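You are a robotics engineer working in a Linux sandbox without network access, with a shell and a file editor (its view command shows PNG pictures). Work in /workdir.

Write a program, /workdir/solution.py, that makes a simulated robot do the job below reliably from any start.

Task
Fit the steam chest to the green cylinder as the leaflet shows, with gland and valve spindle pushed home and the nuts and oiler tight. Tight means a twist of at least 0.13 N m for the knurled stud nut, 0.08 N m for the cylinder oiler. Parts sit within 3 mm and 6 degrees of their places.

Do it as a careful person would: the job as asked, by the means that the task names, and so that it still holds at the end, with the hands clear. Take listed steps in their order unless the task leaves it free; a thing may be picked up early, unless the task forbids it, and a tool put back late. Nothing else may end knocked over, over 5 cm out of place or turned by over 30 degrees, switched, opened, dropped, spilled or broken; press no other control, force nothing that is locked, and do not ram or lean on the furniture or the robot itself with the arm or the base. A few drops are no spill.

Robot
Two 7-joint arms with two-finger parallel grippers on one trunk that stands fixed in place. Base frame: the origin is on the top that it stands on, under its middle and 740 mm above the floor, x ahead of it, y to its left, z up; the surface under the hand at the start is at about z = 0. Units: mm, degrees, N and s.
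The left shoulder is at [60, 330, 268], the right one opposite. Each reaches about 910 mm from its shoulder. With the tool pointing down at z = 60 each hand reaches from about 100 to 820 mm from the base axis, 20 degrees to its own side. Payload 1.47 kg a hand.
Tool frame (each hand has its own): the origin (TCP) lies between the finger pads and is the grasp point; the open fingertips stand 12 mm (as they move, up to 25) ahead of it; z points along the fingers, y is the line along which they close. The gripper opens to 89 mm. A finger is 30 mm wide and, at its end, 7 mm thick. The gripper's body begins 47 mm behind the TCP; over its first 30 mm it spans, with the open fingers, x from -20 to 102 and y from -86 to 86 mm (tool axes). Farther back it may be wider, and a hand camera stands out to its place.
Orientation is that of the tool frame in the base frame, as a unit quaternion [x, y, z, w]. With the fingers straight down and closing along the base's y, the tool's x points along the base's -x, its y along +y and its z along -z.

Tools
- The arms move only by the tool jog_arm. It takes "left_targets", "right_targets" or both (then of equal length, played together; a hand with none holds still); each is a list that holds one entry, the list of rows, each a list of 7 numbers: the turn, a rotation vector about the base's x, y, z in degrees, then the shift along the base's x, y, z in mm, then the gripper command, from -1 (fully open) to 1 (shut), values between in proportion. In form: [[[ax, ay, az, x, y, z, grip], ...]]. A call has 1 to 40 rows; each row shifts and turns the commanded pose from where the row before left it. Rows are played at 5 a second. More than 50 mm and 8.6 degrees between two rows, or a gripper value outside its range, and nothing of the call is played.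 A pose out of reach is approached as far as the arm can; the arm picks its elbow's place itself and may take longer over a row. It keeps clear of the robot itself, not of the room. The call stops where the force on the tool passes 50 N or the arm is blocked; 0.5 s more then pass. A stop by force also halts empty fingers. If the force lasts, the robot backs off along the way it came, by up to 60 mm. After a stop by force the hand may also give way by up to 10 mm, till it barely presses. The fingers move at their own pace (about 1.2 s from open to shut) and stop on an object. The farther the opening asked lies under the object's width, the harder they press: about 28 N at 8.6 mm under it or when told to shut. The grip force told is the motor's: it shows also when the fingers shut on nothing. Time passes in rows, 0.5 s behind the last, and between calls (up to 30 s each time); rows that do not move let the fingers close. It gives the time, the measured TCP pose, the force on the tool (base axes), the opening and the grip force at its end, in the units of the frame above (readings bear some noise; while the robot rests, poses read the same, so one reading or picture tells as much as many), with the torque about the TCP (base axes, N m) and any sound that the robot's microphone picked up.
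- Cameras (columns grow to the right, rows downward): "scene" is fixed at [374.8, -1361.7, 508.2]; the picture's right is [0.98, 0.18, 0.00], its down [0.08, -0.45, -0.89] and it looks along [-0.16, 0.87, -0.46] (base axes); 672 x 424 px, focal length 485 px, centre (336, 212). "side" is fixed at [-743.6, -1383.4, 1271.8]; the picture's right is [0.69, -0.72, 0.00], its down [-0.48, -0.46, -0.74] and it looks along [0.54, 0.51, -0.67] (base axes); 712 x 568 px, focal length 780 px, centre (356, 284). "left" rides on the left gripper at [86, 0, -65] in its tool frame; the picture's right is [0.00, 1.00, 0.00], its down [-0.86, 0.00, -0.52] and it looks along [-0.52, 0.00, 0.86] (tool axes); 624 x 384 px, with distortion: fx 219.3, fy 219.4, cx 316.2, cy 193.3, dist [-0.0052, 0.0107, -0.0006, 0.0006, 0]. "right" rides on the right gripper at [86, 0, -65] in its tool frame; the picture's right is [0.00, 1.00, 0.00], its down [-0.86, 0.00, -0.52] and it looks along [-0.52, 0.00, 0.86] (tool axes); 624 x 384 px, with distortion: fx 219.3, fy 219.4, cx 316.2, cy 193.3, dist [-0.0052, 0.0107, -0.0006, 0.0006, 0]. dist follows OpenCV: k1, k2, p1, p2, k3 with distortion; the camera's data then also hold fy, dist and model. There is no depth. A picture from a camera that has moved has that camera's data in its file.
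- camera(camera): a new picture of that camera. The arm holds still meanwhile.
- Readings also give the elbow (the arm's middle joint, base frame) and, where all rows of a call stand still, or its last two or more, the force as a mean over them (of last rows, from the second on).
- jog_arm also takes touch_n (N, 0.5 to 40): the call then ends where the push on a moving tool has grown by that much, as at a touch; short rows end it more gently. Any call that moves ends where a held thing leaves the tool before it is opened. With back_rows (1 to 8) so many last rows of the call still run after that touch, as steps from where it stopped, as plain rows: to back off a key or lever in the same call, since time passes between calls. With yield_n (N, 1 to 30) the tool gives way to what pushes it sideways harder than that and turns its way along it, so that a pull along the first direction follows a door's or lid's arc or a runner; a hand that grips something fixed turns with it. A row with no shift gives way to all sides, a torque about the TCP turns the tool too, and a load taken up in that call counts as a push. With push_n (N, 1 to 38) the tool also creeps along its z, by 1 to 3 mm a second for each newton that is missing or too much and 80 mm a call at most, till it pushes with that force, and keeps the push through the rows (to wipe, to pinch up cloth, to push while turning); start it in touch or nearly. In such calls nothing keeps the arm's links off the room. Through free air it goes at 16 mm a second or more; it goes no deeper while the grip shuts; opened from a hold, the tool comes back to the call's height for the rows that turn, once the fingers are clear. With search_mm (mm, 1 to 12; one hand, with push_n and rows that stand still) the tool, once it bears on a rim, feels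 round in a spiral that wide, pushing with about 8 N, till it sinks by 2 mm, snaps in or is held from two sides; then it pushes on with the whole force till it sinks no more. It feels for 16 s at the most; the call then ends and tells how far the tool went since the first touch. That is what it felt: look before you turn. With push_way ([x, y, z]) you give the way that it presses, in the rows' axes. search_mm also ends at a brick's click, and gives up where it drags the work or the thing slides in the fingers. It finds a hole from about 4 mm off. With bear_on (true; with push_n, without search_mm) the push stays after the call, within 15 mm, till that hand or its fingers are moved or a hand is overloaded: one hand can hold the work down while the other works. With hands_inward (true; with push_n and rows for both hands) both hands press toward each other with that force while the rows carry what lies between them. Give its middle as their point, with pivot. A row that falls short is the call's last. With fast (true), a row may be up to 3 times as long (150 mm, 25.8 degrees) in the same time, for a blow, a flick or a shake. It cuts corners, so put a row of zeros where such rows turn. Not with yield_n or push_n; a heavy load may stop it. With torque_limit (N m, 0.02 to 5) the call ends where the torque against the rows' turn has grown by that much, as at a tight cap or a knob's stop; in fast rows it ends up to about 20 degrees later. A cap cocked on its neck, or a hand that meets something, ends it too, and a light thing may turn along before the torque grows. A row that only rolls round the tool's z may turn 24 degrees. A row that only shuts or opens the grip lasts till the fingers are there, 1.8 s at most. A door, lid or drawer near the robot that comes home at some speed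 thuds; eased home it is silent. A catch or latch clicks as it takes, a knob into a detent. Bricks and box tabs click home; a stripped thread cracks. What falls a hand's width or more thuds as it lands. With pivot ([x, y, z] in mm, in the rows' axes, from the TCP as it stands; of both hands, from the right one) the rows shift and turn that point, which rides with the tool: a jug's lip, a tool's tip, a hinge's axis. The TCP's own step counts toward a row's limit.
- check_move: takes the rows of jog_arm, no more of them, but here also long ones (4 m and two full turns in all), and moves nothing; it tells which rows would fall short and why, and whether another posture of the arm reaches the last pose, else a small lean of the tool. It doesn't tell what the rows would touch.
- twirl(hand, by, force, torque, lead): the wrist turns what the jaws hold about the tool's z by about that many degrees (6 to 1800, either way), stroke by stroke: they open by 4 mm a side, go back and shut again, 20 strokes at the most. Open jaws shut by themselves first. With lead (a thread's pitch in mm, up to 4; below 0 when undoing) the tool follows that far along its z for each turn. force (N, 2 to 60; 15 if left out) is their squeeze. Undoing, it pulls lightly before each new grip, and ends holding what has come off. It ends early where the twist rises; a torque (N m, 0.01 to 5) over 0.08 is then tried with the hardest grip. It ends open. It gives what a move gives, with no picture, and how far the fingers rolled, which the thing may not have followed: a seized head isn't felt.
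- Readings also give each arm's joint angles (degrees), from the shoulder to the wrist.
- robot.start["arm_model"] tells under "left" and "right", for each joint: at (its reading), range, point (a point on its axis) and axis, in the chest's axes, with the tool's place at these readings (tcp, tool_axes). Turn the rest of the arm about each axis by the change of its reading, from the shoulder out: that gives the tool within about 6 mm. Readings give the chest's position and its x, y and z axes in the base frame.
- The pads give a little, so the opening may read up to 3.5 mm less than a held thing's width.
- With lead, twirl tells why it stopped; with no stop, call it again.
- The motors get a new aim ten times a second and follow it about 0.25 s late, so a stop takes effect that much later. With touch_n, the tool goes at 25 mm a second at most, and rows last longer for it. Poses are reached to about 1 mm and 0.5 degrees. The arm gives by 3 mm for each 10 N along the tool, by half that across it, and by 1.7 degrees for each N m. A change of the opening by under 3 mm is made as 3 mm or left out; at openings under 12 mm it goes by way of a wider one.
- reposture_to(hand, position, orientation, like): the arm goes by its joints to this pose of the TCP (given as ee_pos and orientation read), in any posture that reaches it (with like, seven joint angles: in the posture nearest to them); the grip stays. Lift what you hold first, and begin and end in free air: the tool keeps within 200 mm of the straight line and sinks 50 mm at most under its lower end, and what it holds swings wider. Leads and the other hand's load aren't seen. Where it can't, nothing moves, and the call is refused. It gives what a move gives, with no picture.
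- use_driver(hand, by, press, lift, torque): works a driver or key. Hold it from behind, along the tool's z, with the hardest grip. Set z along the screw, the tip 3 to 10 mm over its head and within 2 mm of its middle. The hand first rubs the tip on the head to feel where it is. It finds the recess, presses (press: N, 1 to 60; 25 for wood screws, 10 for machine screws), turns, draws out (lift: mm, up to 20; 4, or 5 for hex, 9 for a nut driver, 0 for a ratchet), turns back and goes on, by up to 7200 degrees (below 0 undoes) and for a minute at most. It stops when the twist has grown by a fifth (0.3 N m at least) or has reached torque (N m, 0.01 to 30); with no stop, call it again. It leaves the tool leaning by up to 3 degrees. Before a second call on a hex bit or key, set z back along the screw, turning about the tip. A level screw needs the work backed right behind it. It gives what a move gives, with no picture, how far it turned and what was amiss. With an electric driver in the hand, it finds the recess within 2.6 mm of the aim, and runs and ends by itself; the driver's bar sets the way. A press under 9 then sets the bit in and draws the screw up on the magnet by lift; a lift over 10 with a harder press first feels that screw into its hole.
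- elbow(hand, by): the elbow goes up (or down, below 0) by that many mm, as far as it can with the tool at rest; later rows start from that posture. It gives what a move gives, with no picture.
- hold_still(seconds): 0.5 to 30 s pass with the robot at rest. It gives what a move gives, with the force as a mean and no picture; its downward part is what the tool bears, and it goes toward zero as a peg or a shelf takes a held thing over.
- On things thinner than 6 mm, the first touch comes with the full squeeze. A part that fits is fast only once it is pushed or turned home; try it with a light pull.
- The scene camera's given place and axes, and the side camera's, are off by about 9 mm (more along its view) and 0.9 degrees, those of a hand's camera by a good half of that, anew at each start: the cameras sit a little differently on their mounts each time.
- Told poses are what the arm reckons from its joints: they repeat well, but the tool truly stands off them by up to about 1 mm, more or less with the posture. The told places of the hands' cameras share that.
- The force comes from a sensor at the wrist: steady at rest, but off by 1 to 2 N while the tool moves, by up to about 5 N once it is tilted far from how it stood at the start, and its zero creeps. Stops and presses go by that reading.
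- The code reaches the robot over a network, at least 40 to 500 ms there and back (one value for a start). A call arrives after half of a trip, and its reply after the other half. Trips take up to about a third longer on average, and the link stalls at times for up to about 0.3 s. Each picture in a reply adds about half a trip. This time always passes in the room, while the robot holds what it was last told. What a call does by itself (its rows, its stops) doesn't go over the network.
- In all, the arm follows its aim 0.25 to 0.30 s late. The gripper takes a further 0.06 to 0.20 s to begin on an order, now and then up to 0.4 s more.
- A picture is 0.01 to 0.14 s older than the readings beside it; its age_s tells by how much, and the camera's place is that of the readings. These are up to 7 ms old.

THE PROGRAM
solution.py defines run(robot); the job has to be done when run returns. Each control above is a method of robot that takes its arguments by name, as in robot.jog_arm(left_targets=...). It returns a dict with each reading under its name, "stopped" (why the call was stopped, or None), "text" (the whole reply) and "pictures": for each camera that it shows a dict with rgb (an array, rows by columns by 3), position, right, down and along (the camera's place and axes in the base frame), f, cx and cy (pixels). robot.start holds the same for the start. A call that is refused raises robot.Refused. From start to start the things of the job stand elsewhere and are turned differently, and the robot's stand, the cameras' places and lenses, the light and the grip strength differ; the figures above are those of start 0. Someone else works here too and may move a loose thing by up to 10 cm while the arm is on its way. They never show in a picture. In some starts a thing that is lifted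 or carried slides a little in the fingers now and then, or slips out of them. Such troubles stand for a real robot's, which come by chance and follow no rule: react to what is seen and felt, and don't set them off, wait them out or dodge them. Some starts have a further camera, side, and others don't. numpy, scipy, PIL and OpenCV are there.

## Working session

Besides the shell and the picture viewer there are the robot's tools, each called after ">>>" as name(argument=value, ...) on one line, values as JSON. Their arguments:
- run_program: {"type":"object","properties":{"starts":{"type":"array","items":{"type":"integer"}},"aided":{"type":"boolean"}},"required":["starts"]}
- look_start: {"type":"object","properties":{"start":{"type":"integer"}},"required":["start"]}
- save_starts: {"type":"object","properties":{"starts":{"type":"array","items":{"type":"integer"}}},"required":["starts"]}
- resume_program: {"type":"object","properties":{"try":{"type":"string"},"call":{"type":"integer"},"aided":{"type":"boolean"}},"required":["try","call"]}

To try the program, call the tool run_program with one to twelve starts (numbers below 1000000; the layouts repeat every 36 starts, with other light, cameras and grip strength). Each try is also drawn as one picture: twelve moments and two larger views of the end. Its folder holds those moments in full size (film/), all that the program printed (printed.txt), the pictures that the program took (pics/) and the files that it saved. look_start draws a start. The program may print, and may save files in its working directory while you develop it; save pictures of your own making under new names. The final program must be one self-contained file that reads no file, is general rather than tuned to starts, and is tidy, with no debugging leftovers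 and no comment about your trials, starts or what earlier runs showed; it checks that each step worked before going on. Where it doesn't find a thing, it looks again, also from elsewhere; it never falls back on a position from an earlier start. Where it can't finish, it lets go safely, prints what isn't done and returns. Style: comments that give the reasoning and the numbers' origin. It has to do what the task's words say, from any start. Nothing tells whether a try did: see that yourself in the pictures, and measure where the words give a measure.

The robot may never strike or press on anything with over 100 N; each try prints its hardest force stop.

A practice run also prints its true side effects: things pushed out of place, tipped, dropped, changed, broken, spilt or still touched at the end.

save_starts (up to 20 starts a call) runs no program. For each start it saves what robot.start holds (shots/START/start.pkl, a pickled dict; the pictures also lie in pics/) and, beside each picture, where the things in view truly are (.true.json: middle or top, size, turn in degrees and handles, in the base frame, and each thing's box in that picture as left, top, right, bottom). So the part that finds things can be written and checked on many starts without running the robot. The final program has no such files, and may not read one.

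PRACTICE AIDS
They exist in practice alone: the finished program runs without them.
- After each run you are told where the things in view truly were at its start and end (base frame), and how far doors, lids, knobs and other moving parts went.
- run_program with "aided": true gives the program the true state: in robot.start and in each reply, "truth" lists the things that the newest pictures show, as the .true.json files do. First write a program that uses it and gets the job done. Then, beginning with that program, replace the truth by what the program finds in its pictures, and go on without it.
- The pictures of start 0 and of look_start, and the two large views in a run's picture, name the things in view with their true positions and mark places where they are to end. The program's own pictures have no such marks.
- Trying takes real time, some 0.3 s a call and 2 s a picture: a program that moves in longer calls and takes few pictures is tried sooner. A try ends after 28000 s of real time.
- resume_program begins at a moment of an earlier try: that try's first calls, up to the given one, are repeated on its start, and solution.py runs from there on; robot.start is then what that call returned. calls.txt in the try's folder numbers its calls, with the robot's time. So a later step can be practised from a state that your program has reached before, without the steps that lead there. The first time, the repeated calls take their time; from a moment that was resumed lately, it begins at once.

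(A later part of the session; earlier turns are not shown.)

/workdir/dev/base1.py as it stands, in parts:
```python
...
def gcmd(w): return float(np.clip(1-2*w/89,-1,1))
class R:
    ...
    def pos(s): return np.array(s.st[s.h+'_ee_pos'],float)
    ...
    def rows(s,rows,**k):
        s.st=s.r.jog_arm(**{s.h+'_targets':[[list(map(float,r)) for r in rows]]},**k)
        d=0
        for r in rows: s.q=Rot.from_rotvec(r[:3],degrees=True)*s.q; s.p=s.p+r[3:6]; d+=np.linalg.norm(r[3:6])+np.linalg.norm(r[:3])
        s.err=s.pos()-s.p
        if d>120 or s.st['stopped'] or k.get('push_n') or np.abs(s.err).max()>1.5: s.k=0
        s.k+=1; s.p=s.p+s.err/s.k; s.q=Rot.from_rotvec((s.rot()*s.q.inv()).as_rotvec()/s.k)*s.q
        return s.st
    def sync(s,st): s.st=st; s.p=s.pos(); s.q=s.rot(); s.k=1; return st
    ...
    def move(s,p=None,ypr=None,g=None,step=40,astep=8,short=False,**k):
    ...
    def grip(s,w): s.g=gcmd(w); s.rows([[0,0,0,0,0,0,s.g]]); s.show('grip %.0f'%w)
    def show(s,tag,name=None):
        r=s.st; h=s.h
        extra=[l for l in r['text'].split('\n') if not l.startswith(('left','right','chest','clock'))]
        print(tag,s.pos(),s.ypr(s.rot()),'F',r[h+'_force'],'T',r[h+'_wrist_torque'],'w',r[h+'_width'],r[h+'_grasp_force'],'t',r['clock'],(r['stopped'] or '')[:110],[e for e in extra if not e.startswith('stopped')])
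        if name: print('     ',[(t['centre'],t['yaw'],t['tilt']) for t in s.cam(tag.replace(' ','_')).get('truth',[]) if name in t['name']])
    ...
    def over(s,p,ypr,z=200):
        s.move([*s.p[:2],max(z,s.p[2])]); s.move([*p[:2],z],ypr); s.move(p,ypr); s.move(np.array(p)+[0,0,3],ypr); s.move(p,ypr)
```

View /workdir/dev/m.png

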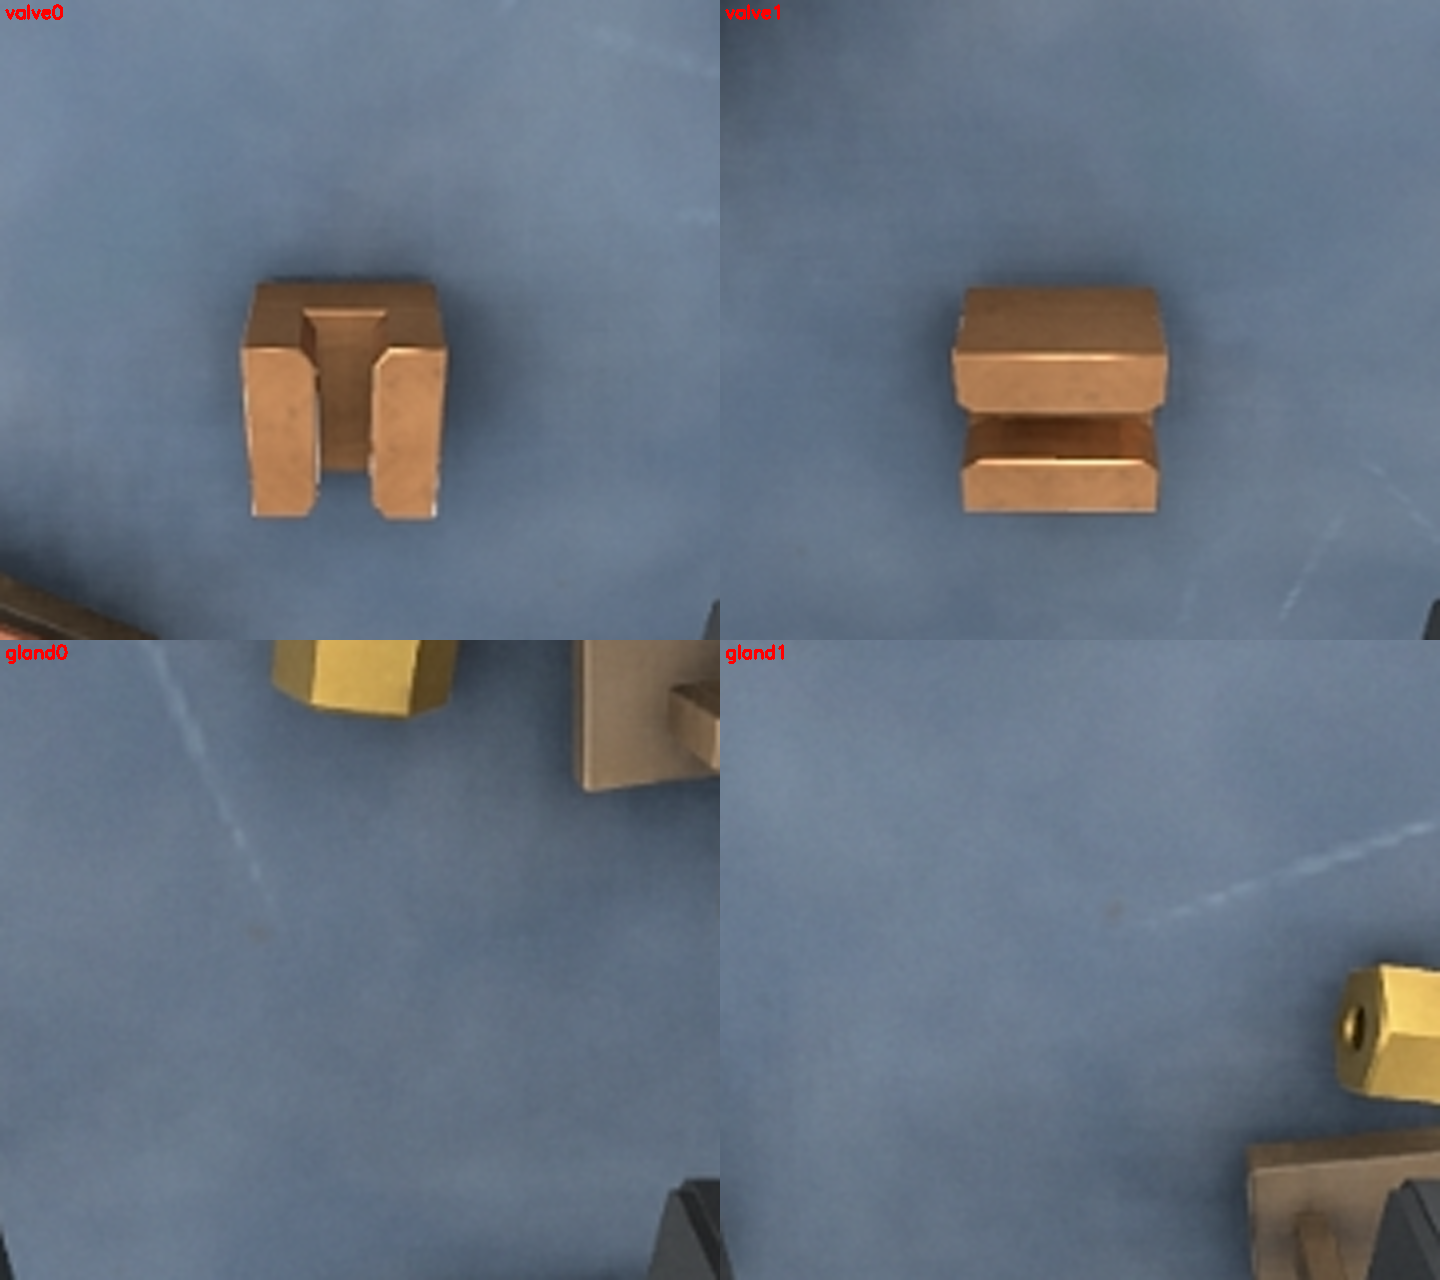

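```bash
cd /workdir; head -24 runs/015_start5/printed.txt | cut -c1-200; echo; head -12 runs/017_start5/printed.txt | cut -c1-200; for n in 18 19; do echo == $n; sed -n '/^C=np/,$p' runs/0${n}_start5/solution.py | cut -c1-200; cut -c1-190 runs/0${n}_start5/printed.txt | head -50; done
```

```text
resume [ 337.6 -248.   120.2] [89.92 -0.08  0.08] F [0.0, 0.2, -0.5] T [-0.05, 0.0, 0.01] w 88.7 0.0 t 110.7  []
grip 0 [ 339.9 -230.4   27.2] [-99.24  -0.09   0.07] F [0.1, 0.1, -0.4] T [-0.03, -0.01, 0.01] w 22.8 25.9 t 125.1  []
gland held [ 339.9 -230.4   27.2] [-99.24  -0.09   0.07] F [0.1, 0.1, -0.4] T [-0.03, -0.01, 0.01] w 22.8 25.9 t 125.1  []
      [([337.0, -248.0, 10.0], 81.0, 0)]
gland before [296.6 -76.2 110.4] [89.84  0.08 -0.08] F [0.0, 0.2, -0.8] T [-0.05, 0.01, 0.0] w 22.8 25.1 t 136.1  []
      [([297.0, -59.0, 93.0], -90.0, 6)]
back [296.7  90.7 111.8] [-90.23   9.9   -0.14] F [0.8, -0.1, -0.8] T [-0.01, 0.12, -0.03] w 29.6 0.1 t 147.9  []
      [([297.0, 15.0, 93.0], -90.0, 0), ([332.0, -135.0, 13.0], -175.0, 0)]
back touch [296.2  81.6 111.5] [-90.25   9.9    0.02] F [0.5, 0.4, -0.8] T [0.03, 0.12, -0.03] w 29.6 0.0 t 150.8 stopped in row 7 (left hand): the force on the tool changed by as much as was asked; t
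      [([297.0, 14.0, 93.0], -90.0, 0), ([332.0, -135.0, 13.0], -175.0, 0)]
gland touch [297.  -61.4 110.1] [89.84  0.16 -0.16] F [-0.2, 0.2, -0.9] T [-0.04, -0.02, 0.02] w 22.8 25.8 t 154.3 stopped in row 10 (right hand): the force on the tool changed by as much as was asked
      [([297.0, -44.0, 93.0], -90.0, 6)]
grip 28 [297.  -61.7 110. ] [89.84  0.08 -0.08] F [-0.2, 0.2, -0.4] T [-0.05, -0.03, 0.02] w 27.5 0.0 t 156.1  []
open [297.  -61.7 110. ] [89.84  0.08 -0.08] F [-0.2, 0.2, -0.4] T [-0.05, -0.03, 0.02] w 27.5 0.0 t 156.1  []
      [([371.0, -80.0, 13.0], 145.0, 90)]
later [297.  -61.7 109.9] [89.84  0.08 -0.08] F [-0.2, 0.1, -0.4] T [-0.03, -0.04, 0.01] w 27.5 0.1 t 162.4  []
      [([371.0, -80.0, 13.0], 145.0, 90)]
back2 [297.  -88.  110.2] [89.84  0.16 -0.16] F [-0.1, 0.1, -0.4] T [-0.03, -0.01, 0.02] w 27.5 0.1 t 164.7  []
      [([371.0, -80.0, 13.0], 145.0, 90)]
grip 12 [297.  -87.8 110.3] [89.84  0.08 -0.08] F [-0.1, 0.2, -0.4] T [-0.04, -0.02, 0.01] w 11.6 0.2 t 166.7  []
shut [297.  -87.8 110.3] [89.84  0.08 -0.08] F [-0.1, 0.2, -0.4] T [-0.04, -0.02, 0.01] w 11.6 0.2 t 166.7  []
      [([371.0, -80.0, 13.0], 145.0, 90)]
touch [296.2 -57.8 110.6] [89.84  0.08 -0.08] F [-0.2, -0.1, -0.5] T [0.01, -0.02, 0.01] w 11.6 0.1 t 171.2  []
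      [([371.0, -80.0, 13.0], 145.0, 90)]

resume [309.1 -52.6 113.9] [90.02 -0.08 30.08] F [-0.5, -3.2, -0.1] T [-0.09, 0.02, 0.02] w 20.1 25.9 t 163.6  []
      [([297.0, -34.0, 93.0], -90.0, 0)]
grip 24 [309.  -51.4 113.6] [90.02 -0.08 30.08] F [-0.4, -0.1, -0.7] T [-0.01, -0.01, 0.0] w 24.0 0.1 t 165.5  []
open [309.  -51.4 113.6] [90.02 -0.08 30.08] F [-0.4, -0.1, -0.7] T [-0.01, -0.01, 0.0] w 24.0 0.1 t 165.5  []
      [([402.0, -79.0, 10.0], 130.0, 60)]
later [308.9 -51.4 113.6] [90.02 -0.08 30.08] F [-0.4, -0.1, -0.7] T [0.0, 0.0, -0.01] w 24.0 0.1 t 171.9  []
      [([402.0, -79.0, 10.0], 130.0, 60)]
back2 [308.4 -78.  113.7] [90.02 -0.08 30.08] F [-0.1, 0.0, -0.6] T [-0.02, 0.04, 0.01] w 24.0 0.1 t 174.2  []
      [([402.0, -79.0, 10.0], 130.0, 60)]
grip 12 [308.5 -77.6 113.7] [90.02 -0.08 30.08] F [0.0, 0.0, -0.7] T [0.0, 0.05, -0.01] w 12.1 0.0 t 176.2  []
shut [297.2 -77.  112.7] [90.16  0.24 -0.08] F [-0.3, 0.0, -0.5] T [0.0, -0.02, 0.02] w 12.1 0.1 t 177.9  []
      [([402.0, -79.0, 10.0], 130.0, 60)]
== 18
C=np.array([296.6,15.0,78])
def run(robot):
    r=R(robot,'right',g=1); r.show('resume','gland')
    b=R(robot,'left',g=gcmd(30))
    def test(tag):
        for i in range(9):
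            r.move(r.p+[0,1,0])
            if r.st['right_force'][1]<-12: break
        r.show(tag+' pushed','gland')
        r.st=robot.hold_still(seconds=2); r.show(tag+' wait')
        r.move(r.pos()+[0,-9,0],step=2); r.show(tag+' pulled','gland')
        r.sync(r.st); r.move(r.p+[0,9,0],step=2,touch_n=4); r.show(tag+' again')
    def roll(a):
        c=r.p+r.q.apply([0,0,22.5]); r.move(c-ori(90,0,a).apply([0,0,22.5]),(90,0,a),astep=3); r.show('roll','gland')
    test('a')
    roll(15); test('b'); roll(0); test('c'); roll(30)
    b.move(b.p+[0,8,30],step=10); b.move(b.p+[0,-22,0],(270,10)); b.show('over')
    b.move(b.p+[0,0,-20],step=3,touch_n=4); b.show('touch top')
    b.rows([[0,0,0,0,0,0,b.g]]*10,push_n=35,push_way=[0,0,-1],bear_on=True); b.show('press','chest')
    r.st=b.st; test('d')
resume [309.1 -52.6 113.9] [90.02 -0.08 30.08] F [-0.5, -3.2, -0.1] T [-0.09, 0.02, 0.02] w 20.1 25.9 t 163.6  []
      [([297.0, -34.0, 93.0], -90.0, 0)]
a pushed [309.2 -51.6 113.5] [90.03 -0.41 30.25] F [-0.4, -12.5, 2.4] T [-0.12, 0.04, 0.12] w 20.1 25.5 t 169.8  []
      [([297.0, -33.0, 93.0], -90.0, 0)]
a wait [309.1 -51.6 113.5] [90.05 -0.49 30.18] F [-0.4, -12.4, 2.1] T [-0.14, 0.05, 0.15] w 20.1 25.9 t 173.2  []
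a pulled [308.9 -56.  113.6] [90.16  0.04 30.  ] F [-0.8, 0.0, -0.9] T [-0.01, 0.06, 0.03] w 20.1 25.8 t 175.1  []
      [([297.0, -37.0, 93.0], -90.0, 1)]
a again [308.8 -52.5 113.7] [90.04 -0.16 30.  ] F [0.1, -0.1, -1.0] T [0.0, 0.05, -0.01] w 20.1 25.3 t 177.4 stopped in row 5 (right hand): the force on the tool changed by as much as was as
roll [303.3 -53.1 115.9] [89.94  0.48 15.11] F [-0.4, -0.3, -0.9] T [-0.01, -0.01, 0.0] w 20.1 25.6 t 179.5  []
      [([297.0, -34.0, 93.0], -90.0, 15)]
b pushed [303.4 -51.5 115.7] [89.86 -0.18 15.27] F [0.3, -13.7, 1.3] T [-0.2, 0.03, 0.07] w 20.1 25.9 t 187.8  []
      [([297.0, -33.0, 93.0], -90.0, 15)]
b wait [303.4 -51.5 115.7] [89.88 -0.34 15.27] F [0.2, -13.4, 1.2] T [-0.23, 0.02, 0.06] w 20.1 26.1 t 191.2  []
b pulled [303.5 -54.7 116. ] [90.12  0.34 15.11] F [-1.4, 0.4, -0.9] T [-0.01, 0.02, 0.03] w 20.1 26.0 t 193.1  []
      [([297.0, -36.0, 93.0], -90.0, 15)]
b again [303.5 -52.4 115.9] [90.17 -0.06 15.19] F [-1.1, 0.1, -1.0] T [-0.01, 0.0, 0.02] w 20.1 25.9 t 195.4 stopped in row 5 (right hand): the force on the tool changed by as much as was as
roll [297.2 -52.9 116.5] [90.32  0.49 -0.16] F [-2.4, 0.3, -1.0] T [-0.03, 0.03, 0.05] w 20.1 26.2 t 197.4  []
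      [([297.0, -34.0, 93.0], -90.0, 30)]
c pushed [297.3 -51.5 116.4] [89.92 -0.24  0.08] F [-2.0, -13.8, 4.8] T [-0.23, 0.01, 0.05] w 20.1 26.2 t 205.8  []
      [([297.0, -33.0, 93.0], -90.0, 30)]
c wait [297.3 -51.4 116.6] [89.92 -0.24  0.08] F [-1.9, -13.6, 4.6] T [-0.22, 0.02, 0.06] w 20.1 26.0 t 209.2  []
c pulled [297.1 -55.4 116.9] [90.32  0.49 -0.  ] F [-2.0, 0.8, -1.0] T [-0.04, 0.05, 0.06] w 20.1 26.1 t 211.2  []
      [([297.0, -37.0, 93.0], -90.0, 30)]
c again [297.2 -52.8 116.6] [90.16  0.49 -0.16] F [-1.4, -0.3, -0.7] T [-0.07, 0.01, 0.04] w 20.1 26.0 t 213.3 stopped in row 4 (right hand): the force on the tool changed by as much as was 
roll [308.5 -53.1 114.1] [89.89 -0.2  30.  ] F [-0.1, 0.0, -1.0] T [-0.01, 0.03, -0.01] w 20.1 26.1 t 216.4  []
      [([297.0, -34.0, 93.0], -90.0, 0)]
over [296.5  73.6 141.6] [-89.67   9.16  -0.11] F [1.6, 18.0, 5.1] T [0.28, 0.04, 0.0] w 29.6 0.2 t 219.8  []
touch top [296.7  73.2 141.5] [-89.67   9.08  -0.03] F [0.8, -0.3, -0.8] T [0.04, 0.11, -0.03] w 29.6 0.0 t 221.1 stopped in row 2 (left hand): the force on the tool changed by as much as wa
press [300.2  73.2 128.1] [-89.4   10.14  -0.3 ] F [-5.4, 11.5, 32.2] T [-0.14, 0.38, 0.3] w 28.7 0.0 t 224.7  []
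      [([297.0, 13.0, 93.0], -90.0, 0), ([332.0, -135.0, 13.0], -175.0, 0)]
d pushed [308.5 -54.6 113.3] [89.86 -0.71 30.15] F [0.1, -12.8, 2.0] T [-0.19, 0.06, 0.1] w 20.1 25.6 t 233.4  []
      [([297.0, -36.0, 93.0], -90.0, 0)]
d wait [308.6 -54.6 113.3] [89.86 -0.71 30.15] F [0.1, -12.6, 1.9] T [-0.18, 0.09, 0.12] w 20.1 25.4 t 236.8  []
d pulled [309.  -58.5 113.6] [89.86 -0.12 29.92] F [0.0, -0.1, -1.2] T [0.0, 0.06, -0.01] w 20.1 25.9 t 238.7  []
      [([297.0, -40.0, 93.0], -90.0, 1)]
d again [308.2 -54.9 113. ] [89.89 -0.2  29.84] F [-0.3, -1.4, -0.9] T [-0.01, 0.04, -0.01] w 20.1 26.1 t 241.0 stopped in row 5 (right hand): the force on the tool changed by as much as was
== 19
C=np.array([296.6,15.0,78])
def u(a): return np.array([np.cos(np.radians(a)),np.sin(np.radians(a)),0])
def tr(r,name): return [t for t in r.r.camera(camera=r.h)['truth'] if name in t['name']][0]
def run(robot):
    r=R(robot,'right',g=gcmd(32)); r.show('resume')
    r.move([330,-560,200],(100,0))
    b=R(robot,'left',g=gcmd(26)); b.sync(r.st)
    b.over([337,-248,90],(81,0),z=220)
    g=np.array(tr(b,'gland')['centre'])+u(81)*18
    q=ori(81,0,30); g=g-q.apply([0,0,tip(20)-2.5])
    b.move(g-q.apply([0,0,30]),(81,0,30)); b.move(g,step=8,touch_n=5); b.show('down','gland')
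    b.grip(0); b.show('gland held','gland')
    b.move([*b.p[:2],100]); b.show('up','gland')
    q=ori(270,0,30); p=np.array([C[0],-76,93])-q.apply([0,0,tip(20)-2.5])
    b.over(p,(270,0,30),z=190); b.show('gland before','gland')
    if b.st['left_width']<18: return
    t=tr(b,'gland')['centre']; b.move(b.p+[C[0]-t[0],0,93-t[2]])
    b.move(b.p+[0,28,0],step=2,touch_n=4); b.show('gland touch','gland')
    r.st=b.st
    r.over([280,-380,100],(89,0),z=150); t=tr(r,'valve spindle'); print(t)
    h=np.array(t['centre'])+u(t['yaw'])*58
    r.move([*h[:2],70],(t['yaw']+180,0)); r.move([*h[:2],44],step=8,touch_n=5); r.grip(0); r.show('spindle held','valve spindle')
    r.move([*h[:2],112],step=15); r.move([C[0],-195,112],(90,0)); r.show('spindle before','valve spindle')
resume [ 337.6 -248.   120.2] [89.92 -0.08  0.08] F [0.0, 0.2, -0.5] T [-0.05, 0.0, 0.01] w 88.7 0.0 t 110.7  []
down [ 352.  -231.7   30.9] [80.54 -0.   28.84] F [1.2, -0.9, 3.2] T [0.14, 0.03, -0.08] w 25.7 0.0 t 129.1  []
      [([337.0, -248.0, 10.0], 81.0, 0)]
grip 0 [ 350.9 -231.8   29.7] [81.15 -0.09 28.74] F [0.4, -1.3, 2.6] T [0.09, 0.11, -0.06] w 20.1 25.8 t 131.2  []
gland held [ 350.9 -231.8   29.7] [81.15 -0.09 28.74] F [0.4, -1.3, 2.6] T [0.09, 0.11, -0.06] w 20.1 25.8 t 131.2  []
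      [([338.0, -248.0, 10.0], 81.0, 0)]
up [ 350.7 -230.9   98.7] [81.09  0.14 28.83] F [0.4, -0.9, -0.7] T [0.13, 0.04, -0.08] w 20.4 0.6 t 133.0  []
      [([351.0, -173.0, 11.0], -158.0, 91)]
gland before [285.1 -76.4 112.8] [-89.96  -0.16  30.  ] F [-1.0, 1.4, 0.7] T [-0.19, -0.07, -0.11] w 0.0 21.1 t 144.8  []
      [([351.0, -172.0, 11.0], -159.0, 94)]
```

```bash
cd /workdir; cat > dev/aid.py <<'E'
def u(a): return np.array([np.cos(np.radians(a)),np.sin(np.radians(a)),0])
def trs(r,name,cam=None):
    return [t for t in r.r.camera(camera=cam or r.h)['truth'] if name in t['name']]
def tr(r,name,near=None):
    L=trs(r,name) or trs(r,name,'scene') or trs(r,name,'side')
    if near is not None: L.sort(key=lambda t:np.linalg.norm(np.array(t['centre'][:2])-near[:2]))
    return L[0]
def T(r,*names): print('       ',[(x['name'][-7:],x['centre'],x['yaw'],x['tilt']) for x in r.r.camera(camera=r.h)['truth'] if any(k in x['name'] for k in names)])
def lower(b,z,f=6,name=None):
    b.move([*b.p[:2],z],step=4,touch_n=f); b.show('down',name)
    xy=b.p[:2].copy()
    for d in [(0,0),(.7,0),(-.7,0),(0,.7),(0,-.7),(.7,.7),(-.7,.7),(-.7,-.7),(.7,-.7)]:
        if b.pos()[2]<z+2.5: return True
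        b.move([*(xy+d),b.pos()[2]+1.5]); b.move([*(xy+d),z],step=4,touch_n=f); b.show('down %s'%(d,),name)
    return b.pos()[2]<z+2.5
E
cat > dev/t28.py <<'E'
def run(robot):
    r=R(robot,'right',g=gcmd(28)); b=R(robot,'left',g=gcmd(30))
    r.move(r.p+[0,0,80]); r.move([330,-350,220],(90,0)); b.sync(r.st)
    b.move(b.p+[0,10,0]); b.move(b.p+[0,0,80]); T(b,'green','steam','gland','valve')
    C=np.array([296.0,22.4,78])
    b.g=gcmd(74); b.over([208,308,80],(96,0)); t=tr(b,'copper',np.array([208,308])); print(t)
    b.move([*t['centre'][:2],39.2],(t['yaw']+180,0),step=15); b.grip(48); b.move(b.p+[0,0,40])
    b.over([*C[:2],158],(90,0)); T(b,'copper'); lower(b,106+21.5,6,'copper'); b.grip(72); b.move([*C[:2],200]); T(b,'copper','steam')
    b.move([300,330,260],(90,0)); r.sync(b.st)
    r.g=gcmd(74); r.over([332,-135,80],(185,0)); t=tr(r,'cover'); print(t)
    r.move([*t['centre'][:2],23],(t['yaw'],0),step=15); r.grip(48); r.move(r.p+[0,0,40])
    r.over([*C[:2],160],(90,0)); T(r,'cover'); lower(r,108+22,6,'cover'); r.grip(72); r.move([*C[:2],200]); T(r,'copper','steam','cover')
    r.g=gcmd(34); r.over([244,-230,80],(180,0)); t=tr(r,'stud nut',np.array([244,-230])); print(t)
    r.move([*t['centre'][:2],27.5],step=15); r.grip(8); r.move(r.p+[0,0,40])
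    S=C+[21.5,-40,0]
    r.over([*S[:2],162],(180,0)); T(r,'stud nut'); r.move([*S[:2],142],step=2,touch_n=4); r.show('nut down'); T(r,'stud nut')
E
cat dev/base1.py dev/aid.py dev/t28.py > solution.py
```

```text
(no output)
```

>>> resume_program(try="025_start5", call=176, aided=true)

```text
start 5: the program ran to its end; ended at 358 s after 63 calls; force stops 0; side effects: sc block is still touched; sc nut4 is still touched; picture: runs/028_start5/film.png
truly, at the start (base frame, mm): copper gasket middle [208.0, 308.0, 21.0], turned -84.0 degrees; steam chest middle [375.0, 160.0, 13.0], turned -134.0 degrees; slide valve middle [186.0, 191.0, 11.0], turned 128.0 degrees; brass gland middle [337.0, -248.0, 10.0], turned 81.0 degrees; valve spindle middle [280.0, -324.0, 25.0], turned -91.0 degrees; copper gasket middle [303.0, 318.0, 21.0], turned -84.0 degrees; chest cover middle [332.0, -135.0, 13.0], turned -175.0 degrees; cylinder oiler middle [440.0, -246.0, 12.0], turned 30.0 degrees; knurled stud nut middle [471.0, -3.0, 6.0], turned 140.0 degrees; knurled stud nut middle [140.0, 20.0, 6.0], turned 61.0 degrees; knurled stud nut middle [409.0, 60.0, 6.0], turned -169.0 degrees; knurled stud nut middle [244.0, -230.0, 6.0], turned -122.0 degrees; green cylinder middle [296.0, -4.0, 65.0], turned -90.0 degrees; leaflet middle [610.0, 1.0, 133.0], turned -90.0 degrees; spindle rest middle [280.0, -327.0, 14.0], turned -91.0 degrees; gasket rack middle [255.0, 313.0, 10.0], turned -84.0 degrees
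truly, at the end (base frame, mm): copper gasket middle [208.0, 308.0, 21.0], turned -84.0 degrees; steam chest middle [287.0, 36.0, 93.0], turned -95.0 degrees; slide valve middle [287.0, 34.0, 89.0], turned 84.0 degrees; brass gland middle [283.0, -13.0, 92.0], turned -96.0 degrees; valve spindle middle [285.0, 13.0, 92.0], turned -96.0 degrees; copper gasket middle [287.0, 36.0, 79.0], turned -94.0 degrees; chest cover middle [302.0, -93.0, 13.0], turned -174.0 degrees; cylinder oiler middle [440.0, -246.0, 12.0], turned 30.0 degrees; knurled stud nut middle [471.0, -3.0, 6.0], turned 140.0 degrees; knurled stud nut middle [140.0, 20.0, 6.0], turned 61.0 degrees; knurled stud nut middle [409.0, 60.0, 6.0], turned -169.0 degrees; knurled stud nut middle [318.0, -18.0, 133.0], turned -121.0 degrees; green cylinder middle [286.0, 17.0, 65.0], turned -94.0 degrees; gasket rack middle [255.0, 313.0, 10.0], turned -84.0 degrees; leaflet middle [610.0, 1.0, 133.0], turned -90.0 degrees; steel spoke middle [256.0, 525.0, 22.0], turned 1.0 degrees
t', 'centre': [208.0, 308.0, 21.0], 'size': [96.0, 58.0, 2.0], 'yaw': -84.0, 'tilt': 0, 'foot_top_z': [20.0, 22.0]}
grip 48 [211.2 307.   77.3] [96.16  0.14  1.05] F [-0.3, -0.5, 0.3] T [0.07, -0.05, 0.0] w 48.5 0.0 t 284.5  []
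        [(' gasket', [208.0, 308.0, 21.0], -84.0, 0), (' gasket', [296.0, 22.0, 79.0], -90.0, 0)]
down [296.1  22.4 128.9] [90.    0.08  0.24] F [-0.7, -0.2, 1.7] T [0.03, -0.07, -0.01] w 48.5 0.2 t 296.4 stopped in row 8 (left hand): the force on the tool changed by as much as was asked; the commanded pose now li []
      [([208.0, 308.0, 21.0], -84.0, 0), ([296.0, 22.0, 79.0], -90.0, 0)]
grip 72 [296.2  22.4 128.9] [90.    0.08  0.24] F [-0.3, -0.2, 0.5] T [0.04, -0.04, -0.01] w 72.4 0.0 t 298.5  []
        [(' gasket', [208.0, 308.0, 21.0], -84.0, 0), ('m chest', [295.0, 22.0, 93.0], -90.0, 0), (' gasket', [296.0, 22.0, 79.0], -90.0, 0)]
{'name': 'chest cover', 'centre': [302.0, -93.0, 13.0], 'size': [96.0, 58.0, 26.0], 'yaw': -174.0, 'tilt': 0, 'foot_top_z': [0.0, 26.0]}
grip 48 [311.5 -91.3  34. ] [-174.95    0.19   -3.45] F [9.7, -12.1, 24.4] T [1.7, 1.11, -0.15] w 47.6 0.1 t 316.1  []
        [('t cover', [302.0, -93.0, 13.0], -174.0, 0)]
down [296.1  22.1 129.3] [90.16 -0.08 -0.24] F [0.2, 0.0, -0.6] T [0.0, 0.03, 0.01] w 47.6 0.0 t 328.6  []
      [([302.0, -93.0, 13.0], -174.0, 0)]
grip 72 [296.2  22.1 129.5] [90.16 -0.08 -0.24] F [0.1, 0.0, -0.5] T [0.0, 0.02, 0.02] w 71.6 0.1 t 330.7  []
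        [(' gasket', [208.0, 308.0, 21.0], -84.0, 0), ('m chest', [287.0, 36.0, 93.0], -95.0, 0), (' gasket', [287.0, 36.0, 79.0], -94.0, 0), ('t cover', [302.0, -93.0, 13.0], -174.0, 0)]
{'name': 'knurled stud nut', 'centre': [244.0, -230.0, 6.0], 'size': [18.0, 18.0, 12.0], 'yaw': -122.0, 'tilt': 0, 'foot_top_z': [0.0, 12.0]}
grip 8 [ 243.8 -230.1   27.1] [-179.89    0.11   -0.11] F [0.2, 0.0, -0.7] T [-0.01, 0.03, 0.02] w 17.7 24.9 t 345.4  []
        [('tud nut', [471.0, -3.0, 6.0], 140.0, 0), ('tud nut', [140.0, 20.0, 6.0], 61.0, 0), ('tud nut', [409.0, 60.0, 6.0], -169.0, 0), ('tud nut', [317.0, -18.0, 140.0], -121.0, 0)]
nut down [317.5 -17.6 155.3] [-179.89   -0.     -0.11] F [-0.1, 0.4, -0.2] T [-0.03, -0.02, 0.01] w 17.7 25.0 t 357.7 stopped in row 6 (right hand): the force on the tool changed by as much as was asked; the commanded pose now l []
        [('tud nut', [471.0, -3.0, 6.0], 140.0, 0), ('tud nut', [140.0, 20.0, 6.0], 61.0, 0), ('tud nut', [409.0, 60.0, 6.0], -169.0, 0), ('tud nut', [318.0, -18.0, 133.0], -121.0, 0)]
```

```bash
cd /workdir; cut -c1-250 runs/028_start5/printed.txt; tail -2 runs/028_start5/calls.txt
```

```text
        [('m chest', [295.0, 22.0, 93.0], -90.0, 0), ('e valve', [296.0, 21.0, 89.0], 88.0, 0), ('s gland', [295.0, -27.0, 93.0], -90.0, 5), ('spindle', [295.0, -1.0, 93.0], -90.0, 11), ('ylinder', [296.0, 4.0, 65.0], -90.0, 0)]
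{'name': 'copper gasket', 'centre': [208.0, 308.0, 21.0], 'size': [96.0, 58.0, 2.0], 'yaw': -84.0, 'tilt': 0, 'foot_top_z': [20.0, 22.0]}
grip 48 [211.2 307.   77.3] [96.16  0.14  1.05] F [-0.3, -0.5, 0.3] T [0.07, -0.05, 0.0] w 48.5 0.0 t 284.5  []
        [(' gasket', [208.0, 308.0, 21.0], -84.0, 0), (' gasket', [296.0, 22.0, 79.0], -90.0, 0)]
down [296.1  22.4 128.9] [90.    0.08  0.24] F [-0.7, -0.2, 1.7] T [0.03, -0.07, -0.01] w 48.5 0.2 t 296.4 stopped in row 8 (left hand): the force on the tool changed by as much as was asked; the commanded pose now li []
      [([208.0, 308.0, 21.0], -84.0, 0), ([296.0, 22.0, 79.0], -90.0, 0)]
grip 72 [296.2  22.4 128.9] [90.    0.08  0.24] F [-0.3, -0.2, 0.5] T [0.04, -0.04, -0.01] w 72.4 0.0 t 298.5  []
        [(' gasket', [208.0, 308.0, 21.0], -84.0, 0), ('m chest', [295.0, 22.0, 93.0], -90.0, 0), (' gasket', [296.0, 22.0, 79.0], -90.0, 0)]
{'name': 'chest cover', 'centre': [302.0, -93.0, 13.0], 'size': [96.0, 58.0, 26.0], 'yaw': -174.0, 'tilt': 0, 'foot_top_z': [0.0, 26.0]}
grip 48 [311.5 -91.3  34. ] [-174.95    0.19   -3.45] F [9.7, -12.1, 24.4] T [1.7, 1.11, -0.15] w 47.6 0.1 t 316.1  []
        [('t cover', [302.0, -93.0, 13.0], -174.0, 0)]
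down [296.1  22.1 129.3] [90.16 -0.08 -0.24] F [0.2, 0.0, -0.6] T [0.0, 0.03, 0.01] w 47.6 0.0 t 328.6  []
      [([302.0, -93.0, 13.0], -174.0, 0)]
grip 72 [296.2  22.1 129.5] [90.16 -0.08 -0.24] F [0.1, 0.0, -0.5] T [0.0, 0.02, 0.02] w 71.6 0.1 t 330.7  []
        [(' gasket', [208.0, 308.0, 21.0], -84.0, 0), ('m chest', [287.0, 36.0, 93.0], -95.0, 0), (' gasket', [287.0, 36.0, 79.0], -94.0, 0), ('t cover', [302.0, -93.0, 13.0], -174.0, 0)]
{'name': 'knurled stud nut', 'centre': [244.0, -230.0, 6.0], 'size': [18.0, 18.0, 12.0], 'yaw': -122.0, 'tilt': 0, 'foot_top_z': [0.0, 12.0]}
grip 8 [ 243.8 -230.1   27.1] [-179.89    0.11   -0.11] F [0.2, 0.0, -0.7] T [-0.01, 0.03, 0.02] w 17.7 24.9 t 345.4  []
        [('tud nut', [471.0, -3.0, 6.0], 140.0, 0), ('tud nut', [140.0, 20.0, 6.0], 61.0, 0), ('tud nut', [409.0, 60.0, 6.0], -169.0, 0), ('tud nut', [317.0, -18.0, 140.0], -121.0, 0)]
nut down [317.5 -17.6 155.3] [-179.89   -0.     -0.11] F [-0.1, 0.4, -0.2] T [-0.03, -0.02, 0.01] w 17.7 25.0 t 357.7 stopped in row 6 (right hand): the force on the tool changed by as much as was asked; the commanded pose now l []
        [('tud nut', [471.0, -3.0, 6.0], 140.0, 0), ('tud nut', [140.0, 20.0, 6.0], 61.0, 0), ('tud nut', [409.0, 60.0, 6.0], -169.0, 0), ('tud nut', [318.0, -18.0, 133.0], -121.0, 0)]
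238 357.7 s jog_arm
239 358.0 s camera
```

```bash
cd /workdir; cat > dev/t29.py <<'E'
def run(robot):
    r=R(robot,'right',g=gcmd(8))
    r.move(r.p+[0,0,8]); S=np.array([305.6,-5.6])
    r.move([*S,162],(180,0)); r.move([*S,140],step=2,touch_n=4); r.show('nut down'); T(r,'stud nut')
    st=r.rows([[0,0,0,0,0,0,r.g]]*2,push_n=6,search_mm=3); r.show('search'); r.sync(st); T(r,'stud nut','green')
    for i in range(8):
        st=robot.twirl(hand='right',by=360,force=15,torque=0.2,lead=1.5); r.sync(st); r.show('twirl'); print(st['text'].split('\n')[-3:])
        print([ (t['centre'],t['yaw'],t['tilt']) for t in trs(r,'stud nut') if t['centre'][2]>50])
E
cat dev/base1.py dev/aid.py dev/t29.py > solution.py
```

```text
(no output)
```

>>> resume_program(try="028_start5", call=239, aided=true)

```text
start 5: the program ran to its end; ended at 618 s after 22 calls; force stops 0; side effects: none; picture: runs/029_start5/film.png
truly, at the start (base frame, mm): copper gasket middle [208.0, 308.0, 21.0], turned -84.0 degrees; steam chest middle [375.0, 160.0, 13.0], turned -134.0 degrees; slide valve middle [186.0, 191.0, 11.0], turned 128.0 degrees; brass gland middle [337.0, -248.0, 10.0], turned 81.0 degrees; valve spindle middle [280.0, -324.0, 25.0], turned -91.0 degrees; copper gasket middle [303.0, 318.0, 21.0], turned -84.0 degrees; chest cover middle [332.0, -135.0, 13.0], turned -175.0 degrees; cylinder oiler middle [440.0, -246.0, 12.0], turned 30.0 degrees; knurled stud nut middle [471.0, -3.0, 6.0], turned 140.0 degrees; knurled stud nut middle [140.0, 20.0, 6.0], turned 61.0 degrees; knurled stud nut middle [409.0, 60.0, 6.0], turned -169.0 degrees; knurled stud nut middle [244.0, -230.0, 6.0], turned -122.0 degrees; green cylinder middle [296.0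, -4.0, 65.0], turned -90.0 degrees; leaflet middle [610.0, 1.0, 133.0], turned -90.0 degrees; spindle rest middle [280.0, -327.0, 14.0], turned -91.0 degrees; gasket rack middle [255.0, 313.0, 10.0], turned -84.0 degrees
truly, at the end (base frame, mm): copper gasket middle [208.0, 308.0, 21.0], turned -84.0 degrees; steam chest middle [287.0, 36.0, 93.0], turned -95.0 degrees; slide valve middle [287.0, 34.0, 89.0], turned 84.0 degrees; brass gland middle [283.0, -14.0, 92.0], turned -95.0 degrees; valve spindle middle [285.0, 13.0, 92.0], turned -95.0 degrees; copper gasket middle [287.0, 37.0, 79.0], turned -94.0 degrees; chest cover middle [302.0, -93.0, 13.0], turned -174.0 degrees; cylinder oiler middle [440.0, -246.0, 12.0], turned 30.0 degrees; knurled stud nut middle [471.0, -3.0, 6.0], turned 140.0 degrees; knurled stud nut middle [140.0, 20.0, 6.0], turned 61.0 degrees; knurled stud nut middle [409.0, 60.0, 6.0], turned -169.0 degrees; knurled stud nut middle [306.0, -6.0, 122.0], turned -122.0 degrees; green cylinder middle [286.0, 17.0, 65.0], turned -94.0 degrees; gasket rack middle [255.0, 313.0, 10.0], turned -84.0 degrees; leaflet middle [610.0, 1.0, 133.0], turned -90.0 degrees; steel spoke middle [256.0, 525.0, 22.0], turned 1.0 degrees
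05.9  -5.4 147. ] [179.43  -0.23   0.46] F [0.1, 0.3, -0.6] T [-0.06, 0.01, 0.01] w 27.5 0.1 t 395.6  ['fingers rolled: 360.0', 'strokes: 4']
['chest axes: [[1.0, 0.0, 0.0], [0.0, 1.0, 0.0], [0.0, 0.0, 1.0]]', 'fingers rolled: 360.0', 'strokes: 4']
[([306.0, -6.0, 126.0], -122.0, 0)]
twirl [304.8  -5.4 145.9] [179.43  -0.46   0.69] F [0.2, 0.0, -0.5] T [-0.01, 0.03, 0.01] w 27.5 0.1 t 424.7  ['fingers rolled: 360.0', 'strokes: 4']
['chest axes: [[1.0, 0.0, 0.0], [0.0, 1.0, 0.0], [0.0, 0.0, 1.0]]', 'fingers rolled: 360.0', 'strokes: 4']
[([306.0, -6.0, 125.0], -121.0, 0)]
twirl [305.4  -5.2 145. ] [179.09  -0.7    1.03] F [0.2, 0.2, -0.7] T [-0.02, 0.03, 0.02] w 27.5 0.0 t 454.4  ['fingers rolled: 360.0', 'strokes: 4']
['chest axes: [[1.0, 0.0, 0.0], [0.0, 1.0, 0.0], [0.0, 0.0, 1.0]]', 'fingers rolled: 360.0', 'strokes: 4']
[([306.0, -6.0, 124.0], -121.0, 0)]
twirl [305.2  -5.3 143.8] [179.09  -0.47   1.26] F [0.5, 0.1, -0.7] T [-0.02, 0.08, 0.0] w 27.5 0.1 t 484.1  ['fingers rolled: 360.0', 'strokes: 4']
['chest axes: [[1.0, 0.0, 0.0], [0.0, 1.0, 0.0], [0.0, 0.0, 1.0]]', 'fingers rolled: 360.0', 'strokes: 4']
[([306.0, -6.0, 123.0], -121.0, 0)]
twirl [305.1  -5.  142.4] [179.55  -0.69   1.49] F [0.3, 0.2, -0.5] T [-0.03, 0.04, 0.01] w 27.5 0.0 t 513.1  ['fingers rolled: 360.0', 'strokes: 4']
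['chest axes: [[1.0, 0.0, 0.0], [0.0, 1.0, 0.0], [0.0, 0.0, 1.0]]', 'fingers rolled: 360.0', 'strokes: 4']
[([306.0, -6.0, 123.0], -121.0, 0)]
twirl [305.5  -5.1 140.3] [-151.4    -0.1     1.92] F [0.2, 0.2, -0.5] T [-0.03, 0.03, 0.01] w 27.5 0.0 t 550.0 it turns too hard, or the strokes slip, at about 0.19 N m ['fingers rolled: 320.0', 'strokes: 5']
['fingers rolled: 320.0', 'strokes: 5', 'stopped: it turns too hard, or the strokes slip, at about 0.19 N m']
[([306.0, -6.0, 122.0], -116.0, 0)]
twirl [306.   -5.1 138.9] [-143.17    0.14    1.52] F [0.3, 0.2, -0.5] T [-0.04, 0.06, 0.01] w 27.5 0.0 t 585.8 the twist at the wrist rose to the torque asked for ['fingers rolled: 132.0', 'strokes: 5']
['fingers rolled: 132.0', 'strokes: 5', 'stopped: the twist at the wrist rose to the torque asked for']
[([306.0, -6.0, 122.0], -121.0, 0)]
twirl [305.7  -5.4 137.4] [-159.6    -0.67    0.82] F [0.2, 0.4, -0.4] T [-0.05, 0.04, 0.01] w 26.9 0.2 t 617.2 the twist at the wrist rose to the torque asked for ['fingers rolled: 178.0', 'strokes: 4']
['fingers rolled: 178.0', 'strokes: 4', 'stopped: the twist at the wrist rose to the torque asked for']
[([306.0, -6.0, 122.0], -122.0, 0)]
```

```bash
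cd /workdir; cut -c1-450 runs/029_start5/printed.txt; tail -2 runs/029_start5/calls.txt
```

```text
nut down [306.1  -4.9 155.9] [-179.89    0.      0.23] F [-0.3, -0.3, -0.5] T [-0.02, 0.01, 0.01] w 17.7 25.1 t 362.6 stopped in row 6 (right hand): the force on the tool changed by as much as was asked; the commanded pose now l []
        [('tud nut', [471.0, -3.0, 6.0], 140.0, 0), ('tud nut', [140.0, 20.0, 6.0], 61.0, 0), ('tud nut', [409.0, 60.0, 6.0], -169.0, 0), ('tud nut', [306.0, -5.0, 135.0], -122.0, 0)]
search [305.4  -5.6 147.8] [-179.89   -0.11    0.23] F [-0.2, -0.6, -0.2] T [0.04, -0.02, 0.0] w 17.7 25.1 t 366.5 stopped in row 2 (right hand): it sank and bears again, or is held from two sides; the commanded pose is now t ['the right tool went since the first touch: [-0.5, -0.6, -8.1]']
        [('tud nut', [471.0, -3.0, 6.0], 140.0, 0), ('tud nut', [140.0, 20.0, 6.0], 61.0, 0), ('tud nut', [409.0, 60.0, 6.0], -169.0, 0), ('tud nut', [306.0, -6.0, 127.0], -122.0, 0), ('ylinder', [286.0, 17.0, 65.0], -94.0, 0)]
twirl [305.9  -5.4 147. ] [179.43  -0.23   0.46] F [0.1, 0.3, -0.6] T [-0.06, 0.01, 0.01] w 27.5 0.1 t 395.6  ['fingers rolled: 360.0', 'strokes: 4']
['chest axes: [[1.0, 0.0, 0.0], [0.0, 1.0, 0.0], [0.0, 0.0, 1.0]]', 'fingers rolled: 360.0', 'strokes: 4']
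[([306.0, -6.0, 126.0], -122.0, 0)]
twirl [304.8  -5.4 145.9] [179.43  -0.46   0.69] F [0.2, 0.0, -0.5] T [-0.01, 0.03, 0.01] w 27.5 0.1 t 424.7  ['fingers rolled: 360.0', 'strokes: 4']
['chest axes: [[1.0, 0.0, 0.0], [0.0, 1.0, 0.0], [0.0, 0.0, 1.0]]', 'fingers rolled: 360.0', 'strokes: 4']
[([306.0, -6.0, 125.0], -121.0, 0)]
twirl [305.4  -5.2 145. ] [179.09  -0.7    1.03] F [0.2, 0.2, -0.7] T [-0.02, 0.03, 0.02] w 27.5 0.0 t 454.4  ['fingers rolled: 360.0', 'strokes: 4']
['chest axes: [[1.0, 0.0, 0.0], [0.0, 1.0, 0.0], [0.0, 0.0, 1.0]]', 'fingers rolled: 360.0', 'strokes: 4']
[([306.0, -6.0, 124.0], -121.0, 0)]
twirl [305.2  -5.3 143.8] [179.09  -0.47   1.26] F [0.5, 0.1, -0.7] T [-0.02, 0.08, 0.0] w 27.5 0.1 t 484.1  ['fingers rolled: 360.0', 'strokes: 4']
['chest axes: [[1.0, 0.0, 0.0], [0.0, 1.0, 0.0], [0.0, 0.0, 1.0]]', 'fingers rolled: 360.0', 'strokes: 4']
[([306.0, -6.0, 123.0], -121.0, 0)]
twirl [305.1  -5.  142.4] [179.55  -0.69   1.49] F [0.3, 0.2, -0.5] T [-0.03, 0.04, 0.01] w 27.5 0.0 t 513.1  ['fingers rolled: 360.0', 'strokes: 4']
['chest axes: [[1.0, 0.0, 0.0], [0.0, 1.0, 0.0], [0.0, 0.0, 1.0]]', 'fingers rolled: 360.0', 'strokes: 4']
[([306.0, -6.0, 123.0], -121.0, 0)]
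twirl [305.5  -5.1 140.3] [-151.4    -0.1     1.92] F [0.2, 0.2, -0.5] T [-0.03, 0.03, 0.01] w 27.5 0.0 t 550.0 it turns too hard, or the strokes slip, at about 0.19 N m ['fingers rolled: 320.0', 'strokes: 5']
['fingers rolled: 320.0', 'strokes: 5', 'stopped: it turns too hard, or the strokes slip, at about 0.19 N m']
[([306.0, -6.0, 122.0], -116.0, 0)]
twirl [306.   -5.1 138.9] [-143.17    0.14    1.52] F [0.3, 0.2, -0.5] T [-0.04, 0.06, 0.01] w 27.5 0.0 t 585.8 the twist at the wrist rose to the torque asked for ['fingers rolled: 132.0', 'strokes: 5']
['fingers rolled: 132.0', 'strokes: 5', 'stopped: the twist at the wrist rose to the torque asked for']
[([306.0, -6.0, 122.0], -121.0, 0)]
twirl [305.7  -5.4 137.4] [-159.6    -0.67    0.82] F [0.2, 0.4, -0.4] T [-0.05, 0.04, 0.01] w 26.9 0.2 t 617.2 the twist at the wrist rose to the torque asked for ['fingers rolled: 178.0', 'strokes: 4']
['fingers rolled: 178.0', 'strokes: 4', 'stopped: the twist at the wrist rose to the torque asked for']
[([306.0, -6.0, 122.0], -122.0, 0)]
260 617.2 s twirl
261 617.5 s camera
```

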